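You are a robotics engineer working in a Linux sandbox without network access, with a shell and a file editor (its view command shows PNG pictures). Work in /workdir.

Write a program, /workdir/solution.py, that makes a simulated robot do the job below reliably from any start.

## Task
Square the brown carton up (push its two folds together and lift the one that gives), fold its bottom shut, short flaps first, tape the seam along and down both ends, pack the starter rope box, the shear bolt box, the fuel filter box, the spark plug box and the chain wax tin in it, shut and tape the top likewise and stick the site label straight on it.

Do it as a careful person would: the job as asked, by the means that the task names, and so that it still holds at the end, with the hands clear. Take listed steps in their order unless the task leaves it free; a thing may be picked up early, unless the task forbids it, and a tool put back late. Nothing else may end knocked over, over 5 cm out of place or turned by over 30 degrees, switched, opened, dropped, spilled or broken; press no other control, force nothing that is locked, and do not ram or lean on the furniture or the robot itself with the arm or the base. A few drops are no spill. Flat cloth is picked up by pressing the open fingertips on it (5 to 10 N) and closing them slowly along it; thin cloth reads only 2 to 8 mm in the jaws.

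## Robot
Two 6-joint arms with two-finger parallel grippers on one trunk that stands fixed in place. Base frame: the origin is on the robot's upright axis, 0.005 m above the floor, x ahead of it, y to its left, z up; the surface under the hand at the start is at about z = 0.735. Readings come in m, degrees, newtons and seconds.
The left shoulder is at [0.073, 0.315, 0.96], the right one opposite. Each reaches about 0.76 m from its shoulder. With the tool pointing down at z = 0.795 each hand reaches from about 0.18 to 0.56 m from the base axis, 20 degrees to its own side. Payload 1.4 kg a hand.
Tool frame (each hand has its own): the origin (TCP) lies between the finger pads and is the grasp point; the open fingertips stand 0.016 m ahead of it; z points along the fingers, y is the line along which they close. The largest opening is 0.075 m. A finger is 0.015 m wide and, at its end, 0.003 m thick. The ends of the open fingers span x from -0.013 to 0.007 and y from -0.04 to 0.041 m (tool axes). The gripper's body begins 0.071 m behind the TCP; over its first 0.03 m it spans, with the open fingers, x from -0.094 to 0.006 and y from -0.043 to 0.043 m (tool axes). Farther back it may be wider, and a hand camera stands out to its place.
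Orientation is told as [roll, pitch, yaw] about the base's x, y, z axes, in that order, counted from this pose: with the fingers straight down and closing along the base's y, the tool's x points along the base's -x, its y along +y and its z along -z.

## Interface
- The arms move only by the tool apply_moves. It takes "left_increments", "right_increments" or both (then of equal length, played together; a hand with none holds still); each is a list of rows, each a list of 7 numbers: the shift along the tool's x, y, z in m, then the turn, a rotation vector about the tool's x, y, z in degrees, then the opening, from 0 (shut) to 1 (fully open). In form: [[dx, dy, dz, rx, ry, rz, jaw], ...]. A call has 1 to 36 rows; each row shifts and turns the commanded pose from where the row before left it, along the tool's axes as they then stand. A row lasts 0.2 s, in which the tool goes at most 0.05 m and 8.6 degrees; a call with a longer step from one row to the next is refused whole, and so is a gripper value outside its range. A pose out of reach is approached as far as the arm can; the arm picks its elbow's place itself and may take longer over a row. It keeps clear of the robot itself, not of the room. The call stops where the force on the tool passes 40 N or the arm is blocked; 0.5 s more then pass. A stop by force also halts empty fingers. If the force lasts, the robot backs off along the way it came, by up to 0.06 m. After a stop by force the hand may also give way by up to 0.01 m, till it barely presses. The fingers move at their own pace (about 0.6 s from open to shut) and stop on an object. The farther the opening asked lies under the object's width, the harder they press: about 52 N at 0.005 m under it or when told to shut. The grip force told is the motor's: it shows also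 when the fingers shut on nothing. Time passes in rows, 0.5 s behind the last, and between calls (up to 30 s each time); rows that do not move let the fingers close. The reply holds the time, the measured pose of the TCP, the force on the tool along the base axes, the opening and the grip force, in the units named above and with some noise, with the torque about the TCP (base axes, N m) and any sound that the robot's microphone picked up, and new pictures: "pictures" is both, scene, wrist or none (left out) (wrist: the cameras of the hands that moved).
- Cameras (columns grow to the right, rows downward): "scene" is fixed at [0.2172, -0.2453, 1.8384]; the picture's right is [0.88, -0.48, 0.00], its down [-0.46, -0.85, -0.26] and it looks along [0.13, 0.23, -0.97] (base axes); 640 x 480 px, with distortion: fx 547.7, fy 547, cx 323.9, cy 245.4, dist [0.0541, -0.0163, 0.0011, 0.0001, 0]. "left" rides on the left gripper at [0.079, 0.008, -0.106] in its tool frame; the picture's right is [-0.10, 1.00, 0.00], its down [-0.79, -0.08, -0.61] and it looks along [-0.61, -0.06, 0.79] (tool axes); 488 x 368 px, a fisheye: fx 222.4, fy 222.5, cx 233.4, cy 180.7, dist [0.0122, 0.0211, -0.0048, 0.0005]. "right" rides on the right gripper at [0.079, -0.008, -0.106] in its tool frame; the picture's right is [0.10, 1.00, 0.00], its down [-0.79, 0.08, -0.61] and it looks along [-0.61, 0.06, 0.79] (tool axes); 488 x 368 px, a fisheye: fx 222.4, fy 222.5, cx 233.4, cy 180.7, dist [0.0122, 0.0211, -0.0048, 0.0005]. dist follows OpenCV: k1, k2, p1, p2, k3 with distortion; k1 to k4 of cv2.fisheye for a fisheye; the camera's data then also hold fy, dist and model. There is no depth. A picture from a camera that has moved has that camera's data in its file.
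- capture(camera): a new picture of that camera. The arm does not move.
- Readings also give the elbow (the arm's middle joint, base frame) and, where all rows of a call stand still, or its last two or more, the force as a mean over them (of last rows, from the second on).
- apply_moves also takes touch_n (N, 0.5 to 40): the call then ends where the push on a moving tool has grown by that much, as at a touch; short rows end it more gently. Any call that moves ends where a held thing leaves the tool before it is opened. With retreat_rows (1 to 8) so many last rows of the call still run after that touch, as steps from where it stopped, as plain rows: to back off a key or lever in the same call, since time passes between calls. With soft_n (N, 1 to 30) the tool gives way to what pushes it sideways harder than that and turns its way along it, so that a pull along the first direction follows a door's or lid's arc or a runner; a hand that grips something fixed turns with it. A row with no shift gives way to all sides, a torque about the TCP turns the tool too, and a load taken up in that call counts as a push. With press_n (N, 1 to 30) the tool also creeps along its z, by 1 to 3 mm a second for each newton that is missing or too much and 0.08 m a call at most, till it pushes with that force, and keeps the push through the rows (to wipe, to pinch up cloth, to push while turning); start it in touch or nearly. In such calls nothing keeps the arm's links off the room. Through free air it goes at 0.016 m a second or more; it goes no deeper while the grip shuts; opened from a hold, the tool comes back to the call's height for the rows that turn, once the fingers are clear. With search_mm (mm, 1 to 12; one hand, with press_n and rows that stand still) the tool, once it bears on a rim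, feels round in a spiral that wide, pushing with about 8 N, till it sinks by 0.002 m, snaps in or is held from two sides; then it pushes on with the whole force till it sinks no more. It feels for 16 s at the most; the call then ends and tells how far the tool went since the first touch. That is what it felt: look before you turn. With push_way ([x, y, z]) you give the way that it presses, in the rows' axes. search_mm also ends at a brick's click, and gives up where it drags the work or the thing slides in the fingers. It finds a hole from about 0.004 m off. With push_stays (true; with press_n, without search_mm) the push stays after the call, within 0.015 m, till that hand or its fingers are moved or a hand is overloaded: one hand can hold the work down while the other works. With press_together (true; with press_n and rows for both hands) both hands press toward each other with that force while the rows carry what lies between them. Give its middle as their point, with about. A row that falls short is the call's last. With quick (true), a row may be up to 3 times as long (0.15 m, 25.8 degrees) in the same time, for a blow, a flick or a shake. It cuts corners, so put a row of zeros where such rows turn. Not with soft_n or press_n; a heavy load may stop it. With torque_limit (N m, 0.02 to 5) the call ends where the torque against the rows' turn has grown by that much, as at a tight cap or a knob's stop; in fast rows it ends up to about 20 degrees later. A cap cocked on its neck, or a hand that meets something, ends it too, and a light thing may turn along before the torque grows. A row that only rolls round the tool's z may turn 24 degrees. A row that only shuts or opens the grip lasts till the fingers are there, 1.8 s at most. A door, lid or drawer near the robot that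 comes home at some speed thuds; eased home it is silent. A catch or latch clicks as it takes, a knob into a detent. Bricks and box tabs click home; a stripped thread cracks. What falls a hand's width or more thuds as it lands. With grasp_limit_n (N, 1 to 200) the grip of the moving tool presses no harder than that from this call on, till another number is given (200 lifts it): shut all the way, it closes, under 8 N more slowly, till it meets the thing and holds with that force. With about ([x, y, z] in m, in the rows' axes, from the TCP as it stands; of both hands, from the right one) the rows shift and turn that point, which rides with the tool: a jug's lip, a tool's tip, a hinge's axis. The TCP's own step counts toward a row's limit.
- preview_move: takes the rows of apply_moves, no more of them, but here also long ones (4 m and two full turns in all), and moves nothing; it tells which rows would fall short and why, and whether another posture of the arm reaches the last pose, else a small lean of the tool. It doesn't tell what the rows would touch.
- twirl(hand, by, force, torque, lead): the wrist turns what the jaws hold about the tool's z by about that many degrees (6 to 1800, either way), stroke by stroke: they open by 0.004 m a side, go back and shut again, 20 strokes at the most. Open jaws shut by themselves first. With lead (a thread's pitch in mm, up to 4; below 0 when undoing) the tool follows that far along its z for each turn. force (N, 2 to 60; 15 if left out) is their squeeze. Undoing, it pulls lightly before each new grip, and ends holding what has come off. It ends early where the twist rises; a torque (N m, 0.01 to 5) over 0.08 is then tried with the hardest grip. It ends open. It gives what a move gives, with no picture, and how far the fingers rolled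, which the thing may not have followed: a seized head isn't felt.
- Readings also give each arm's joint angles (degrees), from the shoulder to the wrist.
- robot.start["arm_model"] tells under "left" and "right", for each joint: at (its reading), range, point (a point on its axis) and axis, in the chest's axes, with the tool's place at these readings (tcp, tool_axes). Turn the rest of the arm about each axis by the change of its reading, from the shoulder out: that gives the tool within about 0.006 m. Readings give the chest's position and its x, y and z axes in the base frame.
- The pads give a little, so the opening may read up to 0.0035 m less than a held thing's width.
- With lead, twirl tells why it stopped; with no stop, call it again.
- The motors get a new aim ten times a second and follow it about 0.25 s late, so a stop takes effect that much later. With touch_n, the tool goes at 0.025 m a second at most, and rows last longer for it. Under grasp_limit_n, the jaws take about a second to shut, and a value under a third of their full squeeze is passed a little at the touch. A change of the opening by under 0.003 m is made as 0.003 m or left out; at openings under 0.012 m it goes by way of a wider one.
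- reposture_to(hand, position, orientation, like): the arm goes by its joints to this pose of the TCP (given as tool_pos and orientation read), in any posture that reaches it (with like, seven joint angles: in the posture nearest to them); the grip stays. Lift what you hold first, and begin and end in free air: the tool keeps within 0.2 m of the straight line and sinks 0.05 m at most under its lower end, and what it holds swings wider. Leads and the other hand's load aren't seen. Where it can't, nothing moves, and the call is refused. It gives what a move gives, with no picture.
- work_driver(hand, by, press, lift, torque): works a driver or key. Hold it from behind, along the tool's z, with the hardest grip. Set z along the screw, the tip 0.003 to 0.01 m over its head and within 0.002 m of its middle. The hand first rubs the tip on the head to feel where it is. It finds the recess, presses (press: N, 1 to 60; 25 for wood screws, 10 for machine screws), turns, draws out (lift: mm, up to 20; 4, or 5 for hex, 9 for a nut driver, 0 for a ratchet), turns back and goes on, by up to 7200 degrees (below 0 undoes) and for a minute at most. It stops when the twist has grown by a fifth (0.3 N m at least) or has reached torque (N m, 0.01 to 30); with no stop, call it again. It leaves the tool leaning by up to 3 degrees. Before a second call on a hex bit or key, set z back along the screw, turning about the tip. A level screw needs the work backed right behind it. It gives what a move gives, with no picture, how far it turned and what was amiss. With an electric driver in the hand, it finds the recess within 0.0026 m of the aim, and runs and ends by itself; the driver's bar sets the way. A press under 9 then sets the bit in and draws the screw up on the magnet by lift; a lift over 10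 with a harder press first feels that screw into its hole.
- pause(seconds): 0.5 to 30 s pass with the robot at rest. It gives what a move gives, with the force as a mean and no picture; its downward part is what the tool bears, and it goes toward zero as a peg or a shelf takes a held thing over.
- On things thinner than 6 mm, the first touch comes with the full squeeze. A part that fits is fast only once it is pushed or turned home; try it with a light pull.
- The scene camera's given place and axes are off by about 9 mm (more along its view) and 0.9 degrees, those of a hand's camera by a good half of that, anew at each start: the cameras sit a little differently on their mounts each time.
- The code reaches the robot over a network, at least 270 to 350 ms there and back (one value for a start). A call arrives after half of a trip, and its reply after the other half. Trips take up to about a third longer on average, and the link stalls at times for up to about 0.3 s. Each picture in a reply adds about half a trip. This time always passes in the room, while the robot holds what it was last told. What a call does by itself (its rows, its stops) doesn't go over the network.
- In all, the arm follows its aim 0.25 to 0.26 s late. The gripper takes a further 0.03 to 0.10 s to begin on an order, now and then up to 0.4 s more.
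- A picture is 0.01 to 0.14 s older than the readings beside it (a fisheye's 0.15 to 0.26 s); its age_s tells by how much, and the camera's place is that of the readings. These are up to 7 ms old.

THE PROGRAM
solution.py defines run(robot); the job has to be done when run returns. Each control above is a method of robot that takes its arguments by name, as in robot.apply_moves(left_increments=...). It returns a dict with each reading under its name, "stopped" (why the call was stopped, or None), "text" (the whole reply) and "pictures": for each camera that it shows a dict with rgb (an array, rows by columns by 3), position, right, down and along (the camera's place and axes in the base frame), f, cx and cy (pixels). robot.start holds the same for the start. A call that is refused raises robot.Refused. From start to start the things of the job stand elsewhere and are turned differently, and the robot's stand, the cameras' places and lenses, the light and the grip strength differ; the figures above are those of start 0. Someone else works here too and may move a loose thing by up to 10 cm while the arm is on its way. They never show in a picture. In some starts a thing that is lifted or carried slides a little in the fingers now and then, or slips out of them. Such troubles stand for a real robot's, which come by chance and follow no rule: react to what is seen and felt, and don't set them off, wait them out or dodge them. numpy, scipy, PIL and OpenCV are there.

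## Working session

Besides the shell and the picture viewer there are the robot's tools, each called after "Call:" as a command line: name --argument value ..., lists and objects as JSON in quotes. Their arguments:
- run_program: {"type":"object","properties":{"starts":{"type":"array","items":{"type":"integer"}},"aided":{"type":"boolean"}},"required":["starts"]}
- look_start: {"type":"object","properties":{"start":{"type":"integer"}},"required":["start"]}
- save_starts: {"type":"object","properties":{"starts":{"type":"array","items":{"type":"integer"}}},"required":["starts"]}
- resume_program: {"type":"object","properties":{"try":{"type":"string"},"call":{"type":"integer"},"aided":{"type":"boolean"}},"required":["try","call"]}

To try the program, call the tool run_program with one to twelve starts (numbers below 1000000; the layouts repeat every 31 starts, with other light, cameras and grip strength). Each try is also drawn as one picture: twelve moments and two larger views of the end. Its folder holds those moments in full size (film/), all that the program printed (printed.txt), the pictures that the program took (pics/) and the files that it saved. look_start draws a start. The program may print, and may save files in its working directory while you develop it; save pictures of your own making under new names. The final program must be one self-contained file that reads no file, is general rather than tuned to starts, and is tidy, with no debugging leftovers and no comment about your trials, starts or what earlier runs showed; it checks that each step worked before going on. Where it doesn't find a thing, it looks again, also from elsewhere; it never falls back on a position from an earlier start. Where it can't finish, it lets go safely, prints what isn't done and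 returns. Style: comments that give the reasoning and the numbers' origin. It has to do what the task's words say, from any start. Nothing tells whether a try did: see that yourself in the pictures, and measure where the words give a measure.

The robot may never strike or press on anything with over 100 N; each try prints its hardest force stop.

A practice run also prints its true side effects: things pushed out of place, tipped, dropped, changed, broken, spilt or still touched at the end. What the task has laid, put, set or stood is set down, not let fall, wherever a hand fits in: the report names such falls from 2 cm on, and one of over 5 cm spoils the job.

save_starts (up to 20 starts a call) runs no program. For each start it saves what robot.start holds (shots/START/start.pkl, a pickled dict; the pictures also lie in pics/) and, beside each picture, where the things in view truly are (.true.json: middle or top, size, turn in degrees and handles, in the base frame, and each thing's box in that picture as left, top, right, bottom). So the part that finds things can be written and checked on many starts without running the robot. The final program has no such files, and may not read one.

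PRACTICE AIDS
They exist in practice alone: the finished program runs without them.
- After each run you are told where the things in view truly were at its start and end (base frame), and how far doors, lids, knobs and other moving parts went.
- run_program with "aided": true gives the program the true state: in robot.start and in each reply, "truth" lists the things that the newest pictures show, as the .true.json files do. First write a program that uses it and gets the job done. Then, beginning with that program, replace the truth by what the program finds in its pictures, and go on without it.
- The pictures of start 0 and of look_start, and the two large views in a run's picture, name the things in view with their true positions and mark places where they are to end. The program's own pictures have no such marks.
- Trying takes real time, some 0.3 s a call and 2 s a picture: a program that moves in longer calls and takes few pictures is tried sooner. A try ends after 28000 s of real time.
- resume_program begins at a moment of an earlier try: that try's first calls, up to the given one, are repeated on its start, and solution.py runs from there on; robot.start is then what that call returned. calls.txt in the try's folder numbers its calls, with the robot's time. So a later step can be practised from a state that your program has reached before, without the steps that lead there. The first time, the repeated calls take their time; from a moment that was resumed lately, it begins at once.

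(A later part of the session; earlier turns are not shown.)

```bash
cd /workdir && cat src/d_*.py src/e_*.py src/f_*.py
```

```text
# ---------------------------------------------------------------- shapes (measured in pictures)

def prism(outline, low, high):
    """The four-cornered faces of an upright prism over a convex outline."""
    count = len(outline)
    rings = [np.c_[outline, np.full(count, z)] for z in (low, high)]
    faces = [[rings[0][i - 1], rings[0][i], rings[1][i], rings[1][i - 1]] for i in range(count)]
    faces += [ring[[i, i + 1, -i - 2, -i - 1]] for ring in rings for i in range(count // 2 - 1)]
    return np.array(faces)


def rectangle(x0, x1, y0, y1):
    return np.array([[x0, y0], [x1, y0], [x1, y1], [x0, y1]])


def circle(x, y, radius, count=12):
    angles = np.arange(count) * 360 / count
    return np.c_[x + radius * cos(angles), y + radius * sin(angles)]


def sheet(x0, x1, y0, y1, z=0.0):
    return np.c_[rectangle(x0, x1, y0, y1), np.full(4, z)][None]


def block(x0, x1, y0, y1, z0, z1, pose=np.eye(4)):
    """An obstacle: the pose of its middle and its half sizes."""
    low, high = np.array([x0, y0, z0]), np.array([x1, y1, z1])
    return pose @ shift(*(low + high) / 2), (high - low) / 2


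def balls_along(a, b, radius, spacing=None):
    count = int(norm(np.subtract(b, a)) / (spacing or radius)) + 2
    return np.c_[np.linspace(a, b, count), np.full(count, radius)]


def balls_round(faces, spacing=0.02):
    """Small balls along the faces' edges."""
    balls = [balls_along(face[i - 1], face[i], 0.001, spacing) for face in faces for i in range(4)]
    return np.unique(np.vstack(balls).round(4), axis=0)


CUBE = prism(rectangle(-1, 1, -1, 1), -1, 1)


def balls_on(blocks):
    return balls_round(np.vstack([apply(pose, CUBE[:4] * half) for pose, half in blocks]), 0.03)


def moved(pose, balls):
    """Balls (x, y, z, radius) carried by one pose or by each of an array of poses."""
    centres = balls[:, :3] @ pose[..., :3, :3].mT + pose[..., None, :3, 3]
    return np.concatenate([centres, np.broadcast_to(balls[:, 3:], centres[..., :1].shape)], -1)


def distance_to(blocks, balls):
    """The least gap between any of the blocks and each set of balls."""
    least = np.ones(balls.shape[:-2])
    for pose, half in blocks:
        out = np.abs((balls[..., :3] - pose[:3, 3]) @ pose[:3, :3]) - half
        gaps = norm(np.maximum(out, 0)) + np.minimum(out.max(-1), 0) - balls[..., 3]
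        least = np.minimum(least, gaps.min(-1))
    return least


# A finger is a wedge: its sections' height over the tip, extent along -x, and thickness.
FINGER = np.vstack([sheet(-width, 0.006, 0, thick, TIP - height) for height, width, thick in [
    (0, 0.009, 0.003), (0.01, 0.016, 0.004), (0.02, 0.025, 0.006), (0.03, 0.035, 0.009),
    (0.042, 0.047, 0.015), (0.055, 0.062, 0.022), (0.07, 0.088, 0.032)]])
PALM = prism(circle(-0.044, 0, 0.052), TIP - 0.1, TIP - 0.07)
FINGER_BALLS = balls_round(FINGER, 0.025)
PALM_BALLS = np.vstack([
    balls_round(PALM[:12], 0.03),
    balls_along([-0.044, 0, -0.08], -WRIST_TO_TCP, 0.033),  # motors
    balls_along([-0.01, 0, -0.125], [0.07, 0, -0.125], 0.012),  # the camera's stalk
    [[0.086, 0, -0.115, 0.026]]])  # the camera
# The robot's beam, mast and shoulders, with the distance that it keeps from them.
CHEST = [block(-0.15, 0.17, -0.43, 0.43, 0.03, 0.115), block(-0.12, 0.1, -0.07, 0.07, -0.7, 1),
         block(0, 0.13, 0.24, 0.36, 0, 0.28), block(0, 0.13, -0.36, -0.24, 0, 0.28)]


def body_balls(frames):
    """Balls that outline palm, wrist and forearm."""
    return np.concatenate([
        moved(frames[..., 6, :, :], PALM_BALLS),
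        moved(frames[..., 4, :, :], balls_along([-0.07, 0, 0], [-0.045, 0, 0], 0.03)),
        moved(frames[..., 3, :, :], balls_along([0, 0, 0], WRIST_LINK * Z, 0.04)),
        moved(frames[..., 2, :, :], balls_along([-0.04, 0, 0], FOREARM * Z, 0.042))], -2)


def arm_balls(frames, gap, load=Load()):
    """The same with the fingers and what they hold."""
    finger = FINGER_BALLS + [0, gap / 2, 0, 0]
    front = np.vstack([finger, finger * [1, -1, 1, 1], load.balls])
    return np.concatenate([moved(frames[..., 6, :, :], front), body_balls(frames)], -2)


def arm_blocks(frames, gap, load):
    """An arm as an obstacle for the other one."""
    half = gap / 2
    in_tool = [block(-0.035, 0.006, -half - 0.009, half + 0.009, -0.014, TIP),
               block(-0.065, 0.006, -half - 0.025, half + 0.025, -0.054, -0.014),
               block(-0.096, 0.008, -0.052, 0.052, -0.084, -0.05),
               block(-0.077, -0.011, -0.033, 0.033, -0.2, -0.084),
               block(-0.01, 0.11, -0.025, 0.025, -0.14, -0.09), *load.blocks]
    return ([(frames[6] @ pose, size) for pose, size in in_tool]
            + [block(-0.098, 0, -0.03, 0.03, -0.03, 0.03, frames[4])]
            + [block(-0.04, 0.04, -0.04, 0.04, -0.03, length + 0.03, frames[k])
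               for k, length in ((2, FOREARM), (3, WRIST_LINK))])


# The carton: the walls' lengths between their hinges (on the inner faces) and their height, the
# flaps' depth, and the card. Short flaps are hinged one card lower, so that they lie underneath.
LONG, SHORT, HEIGHT, FLAP, CARD = 0.22, 0.15, 0.101, 0.075, 0.004
AJAR = 4.5  # flat, its walls meet at 2 degrees; pictures tell that angle to about 2 degrees


def carton_walls(corner=90.0):
    """Each wall's frame (x along it, y inward, z along the tube) and length, about the middle.
    In order: at -y, +x, +y and -x. corner is the angle at the fold between the last and first."""
    half = LONG / 2 * X, SHORT / 2 * np.array([cos(corner), sin(corner), 0])
    return [(placed(*-half[1], 0), LONG), (placed(*half[0], corner), SHORT),
            (placed(*half[1], 180), LONG), (placed(*-half[0], 180 + corner), SHORT)]


def carton_panels(corner, flaps):
    """Frame, length and depth (along z) of the walls, the four flaps at +z and those at -z."""
    panels = []
    for k, (wall, length) in enumerate(carton_walls(corner)):
        rim = HEIGHT / 2 - CARD * (k % 2)
        panels += [(wall @ shift(z=-rim), length + CARD, 2 * rim)]
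        panels += [(wall @ turn(Y, 180 * end) @ shift(z=rim) @ turn(X, -flaps[k + 4 * end]),
                    length - 0.006, FLAP) for end in (0, 1)]
    return panels


def carton_faces(corner, flaps):
    return np.array([apply(pose, [[-length / 2, y, 0], [length / 2, y, 0],
                                  [length / 2, y, depth], [-length / 2, y, depth]])
                     for pose, length, depth in carton_panels(corner, flaps) for y in (0, -CARD)])


def resting(pose, tilt, faces):
    """The frame of a tilted shape that rests on the table at a pose."""
    return pose @ shift(z=-apply(tilt, faces)[..., 2].min()) @ tilt


# The things to pack: colour and size. The tin is round.
GOODS = {"starter rope box": ("blue", (0.08, 0.054, 0.024)),
         "shear bolt box": ("red", (0.07, 0.048, 0.03)),
         "fuel filter box": ("green", (0.078, 0.04, 0.038)),
         "spark plug box": ("yellow", (0.088, 0.026, 0.026)),
         "chain wax tin": ("orange", (0.054, 0.054, 0.035))}

# The tape gun as it lies on its side plate: x from the handle to the roller, z up from its middle.
GUN_HALF = 0.029
HANDLE_Y = -0.0176
ROLLER, ROLLER_RADIUS = np.array([0.142, -0.051, 0]), 0.012
HANDLE_SECTION = np.array([[0.008, -0.015], [0.011, -0.012], [0.011, 0.012], [0.008, 0.015]])  # one half
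GUN_HANDLE = np.roll(prism(np.r_[HANDLE_SECTION, -HANDLE_SECTION] + [HANDLE_Y, 0], -0.1515, -0.022), 1, -1)
GUN_ROLL = prism(circle(0.039, 0.0075, 0.055, 16), -0.025, 0.024)
GUN_BOXES = [(-0.1535, -0.02, HANDLE_Y - 0.011, HANDLE_Y + 0.011, -GUN_HALF, GUN_HALF),
             (-0.016, 0.094, -0.048, 0.0625, -GUN_HALF, GUN_HALF),
             (0.094, 0.154, -0.063, -0.01, -GUN_HALF, GUN_HALF)]

# The label about its middle, x along it and away from the robot, and the feeder under it.
LABEL_HALF = np.array([0.057, 0.038])
LABEL_SHEET = sheet(-LABEL_HALF[0], LABEL_HALF[0], -LABEL_HALF[1], LABEL_HALF[1])
FEEDER_HEIGHT = 0.0755
FEEDER_BOXES = [(-0.033, 0.085, -0.06, 0.06, -FEEDER_HEIGHT, 0), (-0.057, 0, -0.045, 0.045, -0.015, 0)]

# The table's top about its middle; the leaflet, which leans back, about the middle of its foot.
TABLE_HALF = np.array([0.35, 0.65])
TABLE_TOP = sheet(-TABLE_HALF[0], TABLE_HALF[0], -TABLE_HALF[1], TABLE_HALF[1], -0.003)
LEAFLET_SHEET = apply(turn(Y, -62), sheet(0, 0.3, -0.21, 0.21))
LEAFLET_BOXES = [(0.035 * k, 0.2, -0.21, 0.21, 0, 0.067 * (k + 1)) for k in range(4)]


# ---------------------------------------------------------------- finding things in pictures

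# Colours with the table taken as neutral grey of brightness 1: the hue and how far it may be off,
# the least and greatest saturation, and the least brightness.
COLOURS = {"card": (31, 7, 0.25, 0.6, 0.35), "roll": (24, 14, 0.45, 1, 0.45),
           "blue": (220, 20, 0.22, 1, 0.6), "red": (0, 11, 0.28, 1, 0.5),
           "green": (124, 30, 0.22, 1, 0.4), "yellow": (47, 8, 0.36, 1, 0.6),
           "orange": (20, 7, 0.36, 1, 0.6), "handle": (0, 15, 0.22, 1, 0.45),
           "white": (0, 360, -1, 0.16, 1.3), "table": (0, 360, -1, 0.09, 0.62)}


def ramp(value, width):
    return np.clip(value / width, -1, 1)


def sample(image, pixels):
    """An image's values at pixels of any shape; zero outside."""
    grid = np.float32(pixels).reshape(len(pixels), -1, 2)
    values = cv2.remap(image, grid, None, cv2.INTER_LINEAR)
    return values.reshape(pixels.shape[:-1] + image.shape[2:])


def rims(faces, count=6):
    """Points round each face, close enough together for a fisheye's bent lines."""
    shares = (np.arange(count) / count)[:, None]
    points = faces[:, :, None] + (np.roll(faces, -1, 1) - faces)[:, :, None] * shares
    return points.reshape(len(faces), 4 * count, 3)


def silhouette(view, faces):
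    mask = np.zeros(view.rgb.shape[:2], np.uint8)
    points = apply(view.inverse, rims(faces))
    for outline in view.pixels(points[points[..., 2].max(1) > 0]):
        cv2.fillPoly(mask, [np.int32(outline * 16)], 1, shift=4)
    return mask


def unhidden(view):
    """1 where a picture shows the room, 0 where it shows the robot, a load or the lens's rim."""
    rows, columns = view.rgb.shape[:2]
    hidden = np.uint8(norm(np.dstack(np.meshgrid(range(columns), range(rows))) - view.centre)
                      > 1.08 * view.focal[0])
    for arm, (_, gap) in view.states.items():
        frames = arm.links(view.joints(arm))
        wedge = np.array([[a[i - 1], a[i], b[i], b[i - 1]] for a, b in zip(FINGER, FINGER[1:])
                          for i in range(4)]) + gap / 2 * Y
        hidden |= silhouette(view, apply(frames[-1], np.vstack([wedge, wedge * [1, -1, 1], PALM])))
        balls = moved(view.inverse, body_balls(frames))
        for ball in balls[(balls[:, 3] > 0.01) & (balls[:, 2] > balls[:, 3])]:
            size = view.focal[0] * np.arcsin(ball[3] / norm(ball[:3]))
            cv2.circle(hidden, np.int32(view.pixels(ball[:3])).tolist(), int(size), 1, -1)
    for arm, load in view.loads.items():
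        for pose, half in load.blocks:
            hidden |= silhouette(view, apply(arm.links(view.joints(arm))[-1] @ pose, CUBE * half))
    return 1 - cv2.dilate(hidden, np.ones((9, 9)))


def balance(views):
    """Learn the table's colour in one camera: the bluish grey among all that is seen at its height."""
    ground = np.mgrid[0.3:0.62:0.01, -0.45:0.45:0.01, 0:1].reshape(3, -1).T
    shown = np.vstack([sample(view.rgb * unhidden(view)[..., None], view.project(ground))
                       for view in views]).astype(float)
    shown = shown[shown.min(1) > 50]
    warmth = (shown[:, 0] - shown[:, 2]) / shown.sum(1)
    low, high = np.percentile(warmth, [8, 40])
    return np.median(shown[(warmth > low) & (warmth < high)], axis=0)


def prepare(view):
    if not view.maps:
        view.maps["hsv"] = cv2.cvtColor(np.float32(view.rgb / view.arm.grey), cv2.COLOR_RGB2HSV)
        view.maps["unhidden"] = unhidden(view)


def evidence(view, colour):
    """For each pixel: 1 if it has the colour, -1 if not, 0 if that can't be told."""
    prepare(view)
    if colour == "gun":
        return np.maximum(evidence(view, "handle"), evidence(view, "roll"))
    if colour not in view.maps:
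        hue, saturation, value = np.moveaxis(view.maps["hsv"], -1, 0)
        middle, off, least, most, bright = COLOURS[colour]
        found = np.min([ramp(off - np.abs(wrap(hue - middle)), 3), ramp(value - bright, 0.15),
                        ramp(saturation - least, 0.1)], axis=0)
        pale = ramp(most + 0.04 * (most == 1) - saturation, 0.04)
        # What is too deep a brown for card may be tape on it as well as the roll beside it.
        found = np.minimum(found, np.maximum(pale, 0) if colour == "card" else pale)
        # Closing wipes out print and slits.
        found = cv2.morphologyEx(np.float32(found), cv2.MORPH_CLOSE, np.ones((5, 5)))
        view.maps[colour] = found * view.maps["unhidden"]
    return view.maps[colour]


def coloured(views, colour, faces, but=CUBE[:0]):
    """Whether some faces show a colour, from -1 to 1, where some others would not cover them."""
    said = np.concatenate([evidence(view, colour)[silhouette(view, faces) > silhouette(view, but)]
                           for view in views])
    return said.sum() / (np.abs(said).sum() + 30)


CELL = 0.005
GROUND = np.dstack(np.mgrid[0.05:0.95:CELL, -0.85:0.85:CELL])


def from_above(views, colour, height):
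    """What the views say of a colour on a level plane; only what lies in it shows alike in all."""
    plane = np.dstack([GROUND, np.full(GROUND.shape[:2], height)])
    said = np.array([sample(evidence(view, colour), view.project(plane))
                     / norm(plane - view.pose[:3, 3]) ** 2 for view in views])
    return np.float32(said.sum(0) / (np.abs(said).sum(0) + 0.3))


def likely_places(plan, faces, yaws):
    """(score, x, y, yaw) for each yaw, best first: where the faces, seen from above, lie on the
    colour and have none of it round them."""
    reach = int(norm(faces[..., :2]).max() / CELL) + 4
    places = []
    for yaw in yaws:
        inside = np.zeros((2 * reach + 1,) * 2, np.float32)
        for face in apply(turn(Z, yaw), faces):
            cv2.fillPoly(inside, [np.int32((face[:, 1::-1] / CELL + reach) * 16)], 1, shift=4)
        around = cv2.dilate(inside, np.ones((7, 7))) - inside
        score = cv2.filter2D(plan, -1, inside / inside.sum() - around / around.sum(),
                             borderType=cv2.BORDER_CONSTANT) / 2
        places.append((score.max(), *GROUND.reshape(-1, 2)[score.argmax()], yaw))
    return sorted(places, reverse=True)


def outline_misses(view, colour, faces, reach, in_sight):
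    """Along a model's outline: which of its rim points show, their outward normals and lengths in
    the picture, and how far out (in pixels; nan if nowhere near) the colour ends there."""
    ends = view.project(rims(faces, 12))
    middles = ends[:, 1::2].reshape(-1, 2)
    along = (np.roll(ends[:, ::2], -1, 1) - ends[:, ::2]).reshape(-1, 2)
    normals = unit(along[:, ::-1] * [1, -1])
    mask = np.float32(cv2.morphologyEx(silhouette(view, faces), cv2.MORPH_CLOSE, np.ones((9, 9))))
    sides = sample(mask, middles - 1.5 * normals) - sample(mask, middles + 1.5 * normals)
    shows = np.flatnonzero((np.abs(sides) > 0.6) & (sample(in_sight, middles) > 0))
    if not len(shows):
        return shows, np.zeros((0, 2)), np.zeros(0), np.zeros(0)
    normals = normals[shows] * np.sign(sides[shows, None])
    steps = np.arange(-reach - 3, reach + 3.1, 0.5)
    profile = sample(evidence(view, colour), middles[shows, None] + steps[:, None] * normals[:, None])
    runs = cv2.blur(profile, (5, 1))
    inner, outer = runs[:, 3:-9], -runs[:, 9:-3]
    edge = (inner + outer) * (np.minimum(inner, outer) > 0.25)
    best = (edge * (1 - 0.25 * (steps[6:-6] / max(reach, 8)) ** 2)).argmax(1)
    misses = np.where(edge.max(1) > 0, steps[6:-6][best], np.nan)
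    return shows, normals, np.minimum(norm(along[shows]), 25), misses


Fit = namedtuple("Fit", "values match shown doubt")
# How far from the outline, in pixels, the edges are sought in each round of a fit.
FROM_AFAR = (30, 25, 20, 14, 10, 7, 5, 4, 3, 3)


def unscreened(view, point, blocks):
    """1 where a picture shows neither the robot nor one of the blocks that are nearer than a point."""
    prepare(view)
    mask, eye = view.maps["unhidden"], view.pose[:3, 3]
    for pose, half in blocks:
        if norm(pose[:3, 3] - eye) < norm(point - eye):
            mask = mask & ~silhouette(view, apply(pose, CUBE * half))
    return mask


def fit(views, model, values, doubt, reaches=FROM_AFAR[3:], screens=()):
    """Adjust a model's values until its outlines lie on the colours' edges in all the views.

    model(values) gives {colour: faces}. match is the share of the outline that lies within two
    pixels of an edge, shown the outline's length in pixels, doubt what is left of the first doubt.
    """
    first, doubt = np.array(values, float), np.array(doubt, float)
    values = first.copy()
    middle = np.vstack(list(model(values).values())).mean((0, 1))
    sights = [unscreened(view, middle, screens) for view in views]
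    for reach in reaches:
        parts = model(values)
        varied = [model(values + change) for change in np.diag(doubt * 1e-3)]
        normal, slope = np.eye(len(values)), (first - values) / doubt
        matched = shown = 0.0
        for colour, faces in parts.items():
            points = np.array([rims(each[colour], 12)[:, 1::2].reshape(-1, 3)
                               for each in [parts] + varied])
            for view, in_sight in zip(views, sights):
                shows, normals, lengths, misses = outline_misses(view, colour, faces, max(reach, 6), in_sight)
                pixels = view.project(points[:, shows])
                effect = ((pixels[1:] - pixels[0]) * normals).sum(-1) / 1e-3
                # About every 20 pixels of outline count as one measurement good to a pixel; close
                # by, where a pixel is under 1.5 mm, that is the unit instead.
                size = np.maximum(0.0015 * view.focal[0] / norm(points[0, shows] - view.pose[:3, 3]), 1)
                lengths = lengths / size
                weights = np.nan_to_num(lengths / 20 / (size ** 2 + (2.5 * misses / reach) ** 2))
                normal += effect * weights @ effect.T
                slope += effect @ (weights * np.nan_to_num(misses))
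                matched += lengths[np.abs(misses) <= 2 * size].sum()
                shown += lengths.sum()
        values += np.linalg.solve(normal, slope) * doubt
    return Fit(values, matched / max(shown, 1), shown, np.sqrt(np.diag(inv(normal))) * doubt)


# ---------------------------------------------------------------- the things on the table

class Thing:
    """A rigid thing that lies on the table: how it looks, the room it takes, and where it is."""

    def __init__(self, name, colour, faces, boxes, yaws, height=0.0, weight=0.0, centre=(0, 0, 0)):
        self.name, self.colour, self.faces, self.boxes = name, colour, faces, boxes
        self.yaws = yaws  # the ways it may lie
        self.height = height  # of its frame over the table
        self.weight, self.centre = weight, centre
        self.pose = None  # while it is not found yet, in a hand or packed
        self.home = None  # where it was first taken from
        self.arm = None  # the one on its side of the table
        self.neighbours = []

    def blocks(self):
        return [] if self.pose is None else [block(*box, self.pose) for box in self.boxes]

    def blocks_at_home(self):
        return [] if self.home is None else [block(*box, self.home) for box in self.boxes]

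    def screens(self):
        """The blocks of the other things that are high enough to hide a part of this one."""
        blocks = [each for other in self.neighbours for each in Thing.blocks(other)]
        return [(pose, half) for pose, half in blocks if pose[2, 3] + half[2] > 0.02]

    def facing(self, tool):
        return self.pose

    def as_load(self, tool, pose=None):
        """What a tool will carry that grasps the thing where it lies, or holds it at a pose."""
        seat = inv(tool) @ (self.facing(tool) if pose is None else pose)
        blocks = [block(*box, seat) for box in self.boxes]
        return Load(self, self.weight, apply(seat, self.centre), seat, blocks, balls_on(blocks))

    def fit_at(self, views, x, y, yaw):
        def model(v):
            return {self.colour: apply(placed(v[0], v[1], self.height, v[2]), self.faces)}
        return fit(views, model, [x, y, yaw], [0.02, 0.02, 12 if len(self.yaws) > 1 else 1e-3],
                   screens=self.screens())

    def take(self, values):
        self.pose = placed(*values[:2], self.height, values[2])

    def accept(self, found):
        """Take a fit's values if it is good; less will do if it only confirms what was believed."""
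        stayed = self.pose is not None and norm(found.values[:2] - self.pose[:2, 3]) < 0.012
        good = found.match > (0.4 if stayed else 0.55) and found.shown > 100
        if good:
            self.take(found.values)
        return good

    def refit(self, views):
        """Correct the pose by views in which the thing should be about where it was."""
        return self.accept(self.fit_at(views, *self.pose[:2, 3], yaw_of(self.pose)))

    def fits_on(self, views, free):
        level = self.height + self.faces[..., 2].mean()
        plan = np.where(free, from_above(views, self.colour, level), -1)
        return [self.fit_at(views, x, y, yaw)
                for score, x, y, yaw in likely_places(plan, self.faces, self.yaws)[:6] if score > 0.15]

    def best_fit(self, views, free):
        """Look for the thing where it was and on all the free cells of the ground plan."""
        fits = self.fits_on(views, free)
        if self.pose is not None:
            fits.append(self.fit_at(views, *self.pose[:2, 3], yaw_of(self.pose)))
        return max(fits, key=lambda found: found.match, default=Fit(np.zeros(3), 0, 0, None))


class Gun(Thing):
    width, grip = 0.022, 200  # of its handle; as hard as the jaws can

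    def __init__(self):
        super().__init__("tape gun", "gun", np.vstack([GUN_HANDLE, GUN_ROLL]), GUN_BOXES,
                         range(-110, 71, 10), GUN_HALF, 4.3, (0.015, -0.005, 0))

    @staticmethod
    def grasp(pitch=34):
        """Across the handle, just behind the roll. More pitch would put the camera on the handle."""
        return hand([-0.04 - 0.0012 * max(25 - pitch, 0), HANDLE_Y, -0.015], 0, pitch)

    def grasps(self):
        for pitch in (34, 28, 20, 10, 0):
            yield (34 - pitch) / 3000, [Aim(shift(z=height) @ self.pose @ self.grasp(pitch), 0.05)
                                        for height in (0.08, 0)]


class Good(Thing):
    """One of the things to pack; its frame is in the middle of its foot."""

    grip = 12  # newtons; a light box is spoilt by a hard grip

    def __init__(self, name, colour, size):
        self.size = length, width, height = size
        self.width, self.round = width, length == width
        box = (-length / 2, length / 2, -width / 2, width / 2, 0, height)
        outline = circle(0, 0, length / 2) if self.round else rectangle(*box[:4])
        super().__init__(name, colour, prism(outline, 0, height), [box],
                         [0] if self.round else range(0, 180, 30), 0.0, 0.7, height / 2 * Z)

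    def facing(self, tool):
        """Of its poses that look alike, the one whose y is nearest to the tool's."""
        off = wrap(yaw_of(tool @ turn(Z, 90)) - 90 - yaw_of(self.pose))
        return self.pose @ turn(Z, off if self.round else 180 * (abs(off) > 90))

    def grasp(self, pitch=-3, lean=0):
        """Across its width, half way down. Held off its middle, it would swivel between the pads."""
        return hand([0.012 * sin(pitch), 0, self.size[2] / 2 + 0.002], 0, pitch, lean)

    def grasps(self):
        outward = np.degrees(np.arctan2(*(self.pose - self.arm.shoulder)[1::-1, 3]))
        yaws = outward + np.arange(-75, 76, 25) if self.round else yaw_of(self.pose) + np.array([0, 180])
        for yaw, pitch, lean in itertools.product(yaws, (-5, -2, 1, 5, 12, 24, 36, 48, -12),
                                                  (0, -8, 8, -16, 16)):
            pose = placed(*self.pose[:3, 3], yaw) @ self.grasp(pitch, lean)
            yield (abs(pitch) / 6000 + abs(lean) / 2000 + abs(wrap(yaw - outward)) / 1e5,
                   [Aim(shift(z=height) @ pose, min(self.width + 0.022, OPENING)) for height in (0.06, 0.03, 0)])


class Carton(Thing):
    """The carton, with its frame on the table under its middle. It changes shape: corner is the
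    angle between its walls, flaps how far each is folded in, and tilt how it rests."""

    name, colour, yaws, height, pose = "carton", "card", range(-135, -40, 5), 0.0, None

    def __init__(self):
        self.corner, self.flaps, self.tilt = 2.0, np.zeros(8), turn(X, 90)
        self.taped = False  # whether the flaps at +z are

    def at(self, pose):
        """A likeness of the carton at another pose."""
        other = copy.copy(self)
        other.pose, other.flaps = pose, self.flaps.copy()
        return other

    def become(self, other):
        vars(self).update(vars(other))

    def shut(self):
        """Its likeness with the upper flaps taped down."""
        other = self.at(self.pose)
        other.corner, other.flaps[:4], other.taped = 90.0, 90, True
        return other

    def tipped(self, goal):
        """Its likeness after a quarter turn away from the robot. When it then stands, its ends are
        renamed so that +z is up."""
        other = self.at(goal)
        other.tilt = (turn(Y, 90) @ inv(ahead(self.pose)) @ self.pose @ self.tilt).round()
        if other.tilt[2, 2] < 0:
            other.tilt, other.flaps = other.tilt @ turn(Y, 180), np.roll(self.flaps, 4)
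            other.corner, other.taped = 180 - self.corner, False
        if other.tilt[2, 2] > 0:
            other.pose, other.tilt = goal @ other.tilt, np.eye(4)
        other.yaws = yaw_of(other.pose) + np.arange(-40, 41, 8)
        return other

    @property
    def stands(self):
        return self.tilt[2, 2] > 0.5

    def holds(self, pose):
        return (np.abs(inv(self.pose) @ pose)[:2, 3] < [LONG / 2, SHORT / 2]).all()

    def shape(self, corner, flaps):
        faces = apply(self.tilt, carton_faces(corner, flaps))
        return faces - faces[..., 2].min() * Z

    @property
    def faces(self):
        return self.shape(self.corner, self.flaps)

    @property
    def boxes(self):
        return [np.c_[self.faces.min((0, 1)), self.faces.max((0, 1))].ravel()]

    @property
    def body(self):
        """The frame in its middle."""
        return resting(self.pose, self.tilt, carton_faces(self.corner, self.flaps))

    @property
    def top(self):
        """The frame between the hinges of the standing carton's upper long flaps."""
        return self.body @ shift(z=HEIGHT / 2)

    def blocks(self):
        if self.pose is None:
            return []
        return [block(-length / 2, length / 2, -CARD, 0, 0, depth, self.body @ pose)
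                for pose, length, depth in carton_panels(self.corner, self.flaps)]

    def fit_at(self, views, x, y, yaw):
        def model(v):
            return {"card": apply(placed(v[0], v[1], 0, v[2]),
                                  self.shape(v[3], np.r_[v[4:], self.flaps[4:]]))}
        return fit(views, model, [x, y, yaw, self.corner, *self.flaps[:4]],
                   [0.03, 0.03, 10, 10 if self.flaps.max() < 80 else 0.5, *np.where(self.taped, 0.01, 2 + self.flaps[:4] / 10)], FROM_AFAR,
                   self.screens())

    def take(self, values):
        super().take(values)
        self.corner, self.flaps[:4] = values[3] if values[3] > AJAR else 2.0, values[4:]
        self.yaws = values[2] + np.arange(-80, 81, 8)

    def fits_on(self, views, free):
        """Until it is tipped up, it may have opened by any angle."""
        believed, fits = self.corner, []
        opening = self.pose is not None and np.allclose(self.tilt, turn(X, 90))
        for self.corner in (2, 25, 55, 85) if opening else [believed]:
            fits += super().fits_on(views, free)
            fits += [self.fit_at(views, *self.pose[:2, 3], yaw_of(self.pose))] if opening else []
        self.corner = believed
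        return fits
```

```bash
cd /workdir && cat src/g_*.py src/h_*.py
```

```text
# ---------------------------------------------------------------- looking and finding ways

AMPLE = 0.015  # more clearance than this is no better: a hand gets within about 5 mm of its aim
Choice = namedtuple("Choice", "score room option")


def clearance(arm, path, blocks):
    frames = arm.links(arm.joints_for(np.array([aim.pose for aim in path]))[0])
    return distance_to(blocks, arm_balls(frames, arm.gap, arm.load)).min()


def room(arm, path, blocks, load=None):
    """The least clearance along a path of aims; a degree from a joint's stop counts as 1.5 mm.
    Only the fingers and what they hold may touch the table."""
    q, margin = arm.joints_for(np.array([aim.pose for aim in path]))
    if margin.min() < 0:
        return -1.0
    frames = arm.links(q)
    gap = max(arm.gap if aim.gap is None else aim.gap for aim in path)
    spare = min(0.0015 * margin.min(), (body_balls(frames) @ [0, 0, 1, -1]).min() + 0.005,
                distance_to(blocks, arm_balls(frames, gap, load or arm.load)).min())
    # For a push the hand is sent farther than it gets, and the robot refuses that near its chest.
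    sent = [at + GIVE * arm.torques(links, apply(aim.pose, aim.at), aim.force)
            for at, links, aim in zip(q, frames, path) if spare > 0 and norm(aim.force) > 6]
    return min(spare, distance_to(CHEST, body_balls(arm.links(sent))).min()) if sent else spare


def rate(options, room_for):
    """Of (cost, option) pairs, the one with the most room beyond its cost."""
    chosen = Choice(-1.0, -1.0, None)
    for cost, option in sorted(options, key=lambda pair: pair[0]):
        if AMPLE - cost <= chosen.score:
            break
        spare = min(room_for(option), AMPLE)
        if spare > 0 and spare - cost > chosen.score:
            chosen = Choice(spare - cost, spare, option)
    return chosen


def needed(option, what):
    if option is None:
        raise Failed(f"there is no room to {what}")
    return option


def choose(options, room_for, what):
    return needed(rate(options, room_for).option, what)


def best_path(arm, options, blocks, load=None):
    return rate(options, lambda path: room(arm, path, blocks, load)).option


def best_room(arm, options, blocks, load=None):
    return rate(options, lambda path: room(arm, path, blocks, load)).room


def choose_path(arm, options, blocks, what):
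    return needed(best_path(arm, options, blocks), what)


def swept_by(arm, path, load=None):
    return [each for aim in path for each in
            arm_blocks(arm.links(arm.joints_for(aim.pose)[0]), aim.gap or 0, load or arm.load)]


def carried(change, path):
    """A path that has gone along with a thing's change of pose."""
    return [aim._replace(pose=change @ aim.pose, force=change[:3, :3] @ aim.force) for aim in path]


class Bench(Rig):
    """The robot at its table, with all that lies on it."""

    def __init__(self, robot):
        super().__init__(robot)
        self.table = None
        self.leaflet = Thing("leaflet", "white", LEAFLET_SHEET, LEAFLET_BOXES, range(-30, 31, 10))
        self.carton = Carton()
        self.gun = Gun()
        self.label = Thing("label", "white", LABEL_SHEET, FEEDER_BOXES, range(-60, 61, 10),
                           FEEDER_HEIGHT)
        self.goods = [Good(name, *looks) for name, looks in GOODS.items()]
        self.things = [self.leaflet, self.carton, self.gun, self.label, *self.goods]
        self.loose = [*self.goods, self.gun]
        for thing in self.things:  # the leaflet stands behind them all
            thing.neighbours = [other for other in self.things[1:] if other is not thing]
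        self.dice = np.random.default_rng(0)

    def obstacles(self, *but):
        return CHEST + [each for thing in self.things if thing not in but for each in thing.blocks()]

    def fixtures(self):
        """What has to stay where it is."""
        return self.obstacles(self.carton, *self.loose)

    def other(self, arm):
        return self.arms[arm is self.left]

    def other_arm(self, arm, aim=None):
        """The other arm as obstacles: where it is, or at an aim."""
        return swept_by(self.other(arm), [aim or self.other(arm).aim])

    def on_table(self, points):
        """How far points are inside the table's rim."""
        inside = np.asarray(points)[..., :2] - self.table[:2, 3]
        return (TABLE_HALF - np.abs(inside @ self.table[:2, :2])).min(-1)

    def route(self, arm, goal, blocks, berth=0.03):
        """Joint angles that lead to an aim round the blocks: the shortest way through poses
        scattered above the straight one, of which only as many legs are checked as need be."""
        gap = max(arm.gap, goal.gap or 0)
        ends = np.array([arm.aim.pose, goal.pose])
        q = arm.joints_for(ends)[0]
        near = q[0] + (q[1] - q[0]) * self.dice.uniform(-0.1, 1.1, (300, 1)) + self.dice.normal(0, 12, (300, 6))
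        near[:, 1:3] -= self.dice.uniform(0, 30, (300, 2))  # shoulder and elbow raise the hand
        nodes, margin = arm.joints_for(np.vstack([*(shift(z=z) @ ends for z in (0.04, 0.08, 0.14, 0.2)),
                                                  arm.links(near)[:, -1]]))
        nodes = np.vstack([q, nodes[margin > 6]])

        def clearance(joints):
            return distance_to([*blocks, block(-2, 2, -2, 2, -1, 0)], arm_balls(arm.links(joints), gap, arm.load))

        # A swing gives things a wide berth, except near its ends where they are closer.
        spare = clearance(q)

        def clear(joints):
            least = np.minimum(spare - 0.003 + berth / 60 * norm(joints[:, None] - q), berth).min(1)
            return clearance(joints) >= least

        nodes = nodes[clear(nodes)]
        cost, checked = norm((nodes[:, None] - nodes) * SWEEP) + 10, set()
        while len(checked) < 300:
            before, chain = dijkstra(cost, indices=0, return_predecessors=True)[1], [1]
            while chain[0] > 0:
                chain.insert(0, before[chain[0]])
            if chain[0] < 0:
                break
            legs = [leg for leg in zip(chain, chain[1:]) if leg not in checked]
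            if not legs:
                return nodes[chain[1:]]
            a, b = legs[0]
            checked.add((a, b))
            if not clear(np.linspace(nodes[a], nodes[b], int(cost[a, b] / 4))).all():
                cost[a, b] = cost[b, a] = np.inf
        if berth > 0.01:
            return self.route(arm, goal, blocks, berth / 2)
        raise Failed(f"the {arm.name} arm finds no free way")

    def travel(self, goals):
        """Take arms through free air to their aims: together if they stay apart, else in turn."""
        for arm, goal in goals.items():
            if goal.gap is not None:
                arm.aim = arm.aim._replace(gap=goal.gap)
        if len(goals) == 2:
            ways = eased({arm: self.route(arm, goals[arm], self.obstacles()) for arm in goals})
            left, right = (arm.links(ways[arm]) for arm in self.arms)
            if all(distance_to(arm_blocks(a, OPENING, self.left.load),
                               arm_balls(b, OPENING, self.right.load)) > 0.03
                   for a, b in zip(left, right)):
                self.swing(ways)
                return
        for arm in sorted(goals, key=lambda arm: -room(arm, [goals[arm]], self.other_arm(arm))):
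            self.swing(eased({arm: self.route(arm, goals[arm], self.obstacles() + self.other_arm(arm))}))

    def withdraw(self):
        """Take hands that touch something back into free air."""
        for arm in self.arms:
            if not arm.load.blocks and arm.gap > arm.aim.gap + 0.0015:  # they are shut on a flap
                self.move({arm: [Aim(arm.pose, 0.03)]}, rest=2)
            ways = [((back + up) / 100, [Aim(shift(z=up) @ arm.pose @ shift(z=-back) @ turn(Y, -pitch))])
                    for back, up, pitch in ((0, 0, 0), (0, 0.06, 0), (0.06, 0, 0), (0.05, 0.04, 0),
                                            (0.05, 0.1, 10), (0.05, 0.15, 20))]
            path = (best_path(arm, ways, self.obstacles() + self.other_arm(arm))
                    or best_path(arm, ways[1:], CHEST) or ways[0][1])
            with contextlib.suppress(Failed):  # then it stays as far as it has got
                self.move({arm: path}, speed=0.06)

    def free_arms(self):
        return [arm for arm in self.arms if not arm.load.blocks]

    def viewpoint(self, arm, point, distance, blocks, aside=0.0):
        """A pose from which a hand's camera, on its own side of a point, looks down at it."""
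        way = np.degrees(np.arctan2(*(point - arm.shoulder[:3, 3])[1::-1])) - arm.side * (15 + aside)
        options = []
        for yaw, pitch, further in itertools.product(range(-40, 41, 20), (-10, 5, 20, 35, 50),
                                                     (1, 0.8, 1.2, 1.5)):
            # The middle of what the fingers leave of the picture is 20 degrees off their line.
            pose = (hand(point, way + yaw, pitch) @ turn(Y, -20) @ shift(z=-distance * further)
                    @ turn(Y, 20) @ shift(*FINGERTIP - arm.mount[:3, 3]))
            options.append(((abs(yaw) + abs(pitch - 25)) / 4000 + abs(further - 1) / 50, Aim(pose)))
        return rate(options, lambda aim: room(arm, [aim], blocks) - 0.015).option

    def views_of(self, point, arms, distance=0.36, aside=0.0):
        goals = {}
        for arm in arms:
            # An arm that stays, or whose pose is chosen already, is in the way of this one.
            beside = self.other_arm(arm, *goals.values()) if goals or len(arms) == 1 else []
            goals[arm] = self.viewpoint(arm, point, distance, self.obstacles() + beside, aside) or arm.aim
        self.travel(goals)
        return self.look(arms)

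    def approach(self, paths, watched=False):
        """Bring hands to the start of their paths. An idle arm that is in the way or is to watch
        goes first, if it can to where it sees the carton."""
        for arm, path in paths.items():
            idle, swept = self.other(arm), swept_by(arm, path)
            if idle not in paths and (watched or clearance(idle, [idle.aim], swept) < 0.05):
                blocks = self.obstacles() + self.other_arm(idle) + [(at, half + 0.05) for at, half in swept]
                aims = (self.viewpoint(idle, point, 0.36, blocks, 15)
                        for point in np.linspace(self.carton.body[:3, 3], [0.5, 0.45 * idle.side, 0], 4))
                self.travel({idle: next(filter(None, aims), idle.aim)})
        self.travel({arm: path[0] for arm, path in paths.items()})

    def free_for(self, thing):
        """The cells of the ground plan on which to look for a thing: the gun and the leaflet have
        the colours of several others."""
        cells = np.dstack([GROUND, np.zeros(GROUND.shape) + 0.01])[:, :, None]
        alike = [each for other in (self.gun, self.leaflet) if other is not thing
                 for each in other.blocks()]
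        return (self.on_table(GROUND) > -0.03) & (distance_to(alike, cells) > 0)

    def seen_in(self, thing, views):
        """Whether the views show a thing, where it was or elsewhere; its pose is then set."""
        return (thing.pose is not None and thing.refit(views)
                or thing.accept(thing.best_fit(views, self.free_for(thing))))

    def find(self, thing, views=()):
        """Locate a thing in the views at hand; failing that, look at it, and then all round."""
        if views and self.seen_in(thing, views):
            return
        self.withdraw()
        arms = self.free_arms()
        if thing.pose is not None:
            middle = apply(thing.pose, thing.faces.mean((0, 1)))
            nearest = min(arms, key=lambda arm: norm(arm.shoulder[:3, 3] - middle))
            for distance, aside in ((0.38, 0), (0.45, -25)):
                views = self.views_of(middle, arms if thing is self.carton else [nearest], distance, aside)
                if self.seen_in(thing, views):
                    return
        views = []
        for arm in arms:
            for x, y in ((0.45, 0.05), (0.6, 0.3), (0.55, 0.55), (0.35, 0.45)):
                views += self.views_of(np.array([x, y * arm.side, 0]), [arm], 0.4, -15)
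        if not self.seen_in(thing, views):
            raise Failed(f"the {thing.name} is nowhere to be seen")

    def reach_for(self, thing, plan):
        """Bring hands to the start of the paths that plan() gives, and return these paths as they
        have to run for where the thing is seen from there: it may have been moved meanwhile."""
        for _ in range(4):
            paths, before = plan(), thing.pose
            self.approach(paths, thing is self.carton)
            views = self.look(self.arms if thing is self.carton else list(paths))
            if not thing.refit(views):
                self.find(thing, views)
            elif (np.abs(change_of(before, thing.pose)) < [0.012] * 3 + [6] * 3).all():
                return {arm: carried(thing.pose @ inv(before), path) for arm, path in paths.items()}
            if norm(change_of(before, thing.pose)[:3]) > 0.03:
                break
        raise Failed(f"the {thing.name} is not where the hands expect it")

    def reach_for_carton(self, options, what, arms=None):
        """The same at the carton, for each hand by the best of its options(arm)."""
        return self.reach_for(self.carton, lambda: {
            arm: choose_path(arm, options(arm), self.obstacles(self.carton), what) for arm in arms or self.arms})

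    def carton_became(self, after):
        """Find the carton, and tell whether it looks more as it should after some work than before."""
        carton, before = self.carton, self.carton.at(self.carton.pose)
        carton.become(after)
        views = self.views_of(carton.body[:3, 3], self.free_arms())
        new, old = (state.best_fit(views, self.free_for(carton)).match for state in (after, before))
        LOG('  became', new, old)
        if new < old - 0.02:
            carton.become(before)
        self.find(carton, views)
        return new >= old - 0.02

    def survey(self):
        """Look all round, calibrate arms and cameras, and find the table and all that is on it."""
        views = []
        for q in SURVEY:
            self.swing(eased({arm: [q] for arm in self.arms}), gap=0)
            views += self.look()
        points = calibrate(views, self.arms)
        for arm in self.arms:
            arm.grey = balance([view for view in views if view.arm is arm])
        _, x, y, yaw = likely_places(from_above(views, "table", 0), TABLE_TOP, range(-24, 25, 3))[0]
        top = fit(views, lambda v: {"table": apply(nudge(v), TABLE_TOP)}, [x, y, 0, 0, 0, yaw],
                  [0.05, 0.05, 0.01, 1, 1, 3], FROM_AFAR)
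        if top.match < 0.4:
            raise Failed("the table's rim is not to be seen")
        self.table = placed(*top.values[:2], 0, top.values[5])
        for arm in self.arms:
            arm.shoulder = self.table @ inv(nudge(top.values)) @ arm.shoulder
            arm.aim = arm.aim._replace(pose=arm.pose)
        for view in views:
            view.place()
        # Nothing on the table but the leaflet is higher than the feeder.
        high = points[(self.on_table(points) > 0) & (np.abs(points[:, 2] - 0.18) < 0.09)]
        self.leaflet.pose = placed(*np.median(high, axis=0)[:2], 0, yaw) @ shift(-0.09, -0.02)
        for _ in range(3):
            self.leaflet.take(self.leaflet.fit_at(views, *self.leaflet.pose[:2, 3],
                                                  yaw_of(self.leaflet.pose)).values)
        for thing in [thing for thing in self.things[1:] if not self.seen_in(thing, views)]:
            self.find(thing)
        for thing in self.loose:
            thing.arm = self.left if (inv(self.table) @ thing.pose)[1, 3] > 0 else self.right
        self.gun.arm = self.right


# ---------------------------------------------------------------- taking and putting down

def persist(step, bench, *arguments):
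    """Do a step that starts from what it sees; try again if it fails."""
    for tries_left in (3, 2, 1, 0):
        try:
            return step(bench, *arguments)
        except Failed as trouble:
            recover(bench)
            if not tries_left:
                raise
            print(f"Once more, since {trouble}.")


def recover(bench):
    """Get both hands into free air, and look for what has slipped out of them."""
    lost = [release(arm) for arm in bench.arms if arm.load.thing and has_slipped(arm)]
    bench.withdraw()
    for thing in lost:
        bench.find(thing)


def has_slipped(arm):
    return arm.gap < arm.load.thing.width - 0.012


def release(arm):
    """Note that an arm's load now lies below where it was held."""
    thing, pose = arm.load.thing, arm.pose @ arm.load.seat
    thing.take([*pose[:2, 3], yaw_of(pose)])
    arm.load = Load()
    return thing


def best_grasp(bench, thing, room_after):
    """The path to a grasp for which room_after(load) says that the thing can be put down."""
    blocks = bench.obstacles(thing)

    def room_for(path):
        spare = room(thing.arm, path, blocks)
        return min(spare, room_after(thing.as_load(path[-1].pose))) if spare > 0 else spare

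    return rate(thing.grasps(), room_for).option


def take(bench, thing, room_after=lambda load: AMPLE):
    """Grasp and lift a thing, unless it is held already."""
    arm = thing.arm
    if arm.load.thing is thing:
        return
    path = bench.reach_for(thing, lambda: {
        arm: needed(best_grasp(bench, thing, room_after), f"take the {thing.name}")})[arm]
    bench.move({arm: path}, speed=0.06)
    if norm(arm.miss) < 0.012:
        bench.move({arm: [path[-1]._replace(gap=0)]}, grasp_limit_n=thing.grip)
    LOG('  take', thing.name, STATE(bench, [arm]))
    if abs(arm.gap - thing.width) > 0.007:
        bench.move({arm: [path[-1]] * 2 + path[::-1]}, speed=0.06)
        raise Failed(f"the grasp missed the {thing.name}")
    thing.home = thing.pose if thing.home is None else thing.home
    # As far as the hand has missed its aim along the jaws' line, they have centred the thing.
    missed = nudge(change_of(path[-1].pose, arm.pose) * [1, 0, 1, 0, 1, 0])
    arm.load, thing.pose = thing.as_load(path[-1].pose @ missed), None
    bench.move({arm: [Aim(shift(z=0.05) @ path[-1].pose)]}, speed=0.06)


def check_hold(arm):
    if has_slipped(arm):
        raise Failed(f"the {arm.load.thing.name} has slipped out")


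def gauge(bench, arm):
    """See how a load sits in the jaws: it may have slid or swivelled between them."""
    def pose(v):
        return arm.pose @ nudge([v[0], 0, v[1], 0, v[2], 0]) @ arm.load.seat

    thing, (view,) = arm.load.thing, bench.look([arm])
    check_hold(arm)
    del view.loads[arm]
    found = fit([view], lambda v: {thing.colour: apply(pose(v), thing.faces)}, [0, 0, 0],
                [0.006, 0.006, 6], FROM_AFAR)
    LOG('  gauge #%d' % G.n, thing.name, found.values * [1e3, 1e3, 1], found.match, found.shown, found.doubt * [1e3, 1e3, 1])
    if found.match > 0.5:
        arm.load = thing.as_load(arm.pose, pose(found.values))


def lowering(pose, load):
    """The path that sets a load down at a pose, with the gap to which the jaws will open."""
    return [Aim(shift(z=height) @ pose @ inv(load.seat), min(load.thing.width + 0.02, OPENING))
            for height in (0.06, 0.01, -0.001)]


def held(path):
    """A path with the jaws left as they are."""
    return [aim._replace(gap=None) for aim in path]


def set_down(bench, arm, path):
    """Follow a path with the jaws shut, open them at its end and go back along it."""
    bench.move({arm: held(path)}, speed=0.06)
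    LOG('  down', STATE(bench, [arm]))
    check_hold(arm)
    release(arm)
    bench.move({arm: [path[-1]] * 2 + path[::-1]}, speed=0.08)


def parking_places(bench, thing, keep_out):
    """Free places for a thing; they cost least where it is easily taken again, far from the carton."""
    arm, blocks = thing.arm, bench.obstacles(thing)
    places = np.array([placed(*arm.shoulder[:2, 3], thing.height, way * arm.side) @ placed(far, 0, 0, yaw)
                       for way in range(-45, 91, 3) for far in np.arange(0.2, 0.63, 0.02) for yaw in (0, -35, 35)])
    around = moved(places, balls_on([block(*box) for box in thing.boxes]))
    places = places[(bench.on_table(around).min(1) > 0.015) & (distance_to(blocks, around) > 0.03)
                    & (distance_to(keep_out, around) > 0.025)]
    q, margin = arm.joints_for(places @ thing.grasp())
    spare = np.minimum(0.001 * margin, distance_to(blocks, arm_balls(arm.links(q), OPENING)))
    costs = (0.006 * (spare < 0.005) + np.clip(AMPLE - spare, 0, AMPLE) / 4
             + np.maximum(0.36 - norm((places - bench.carton.pose)[:, :3, 3]), 0) / 50)
    return list(zip(costs, places))


def put(bench, thing, places):
    """Put a thing at the best of some (cost, pose) places."""
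    blocks = bench.obstacles(thing)

    def best_place(load):
        return rate(places, lambda pose: room(thing.arm, lowering(pose, load), blocks, load))

    take(bench, thing, lambda load: best_place(load).room)
    arm = thing.arm
    path = lowering(needed(best_place(arm.load).option, f"put the {thing.name} down"), arm.load)
    bench.approach({arm: held(path)})
    set_down(bench, arm, path)
    bench.find(thing, bench.look([arm]))


def take_for(bench, thing, room_after):
    """Take a thing by a grasp that suits some work. If it lies or is held such that there is none,
    it is first put where it can be taken better."""
    load = thing.arm.load
    if room_after(load) <= 0 if load.thing is thing else not best_grasp(bench, thing, room_after):
        LOG('  regrasp', thing.name)
        put(bench, thing, parking_places(bench, thing, [hull(bench.carton, bench.carton.pose, 0.02)]))
    take(bench, thing, room_after)
```

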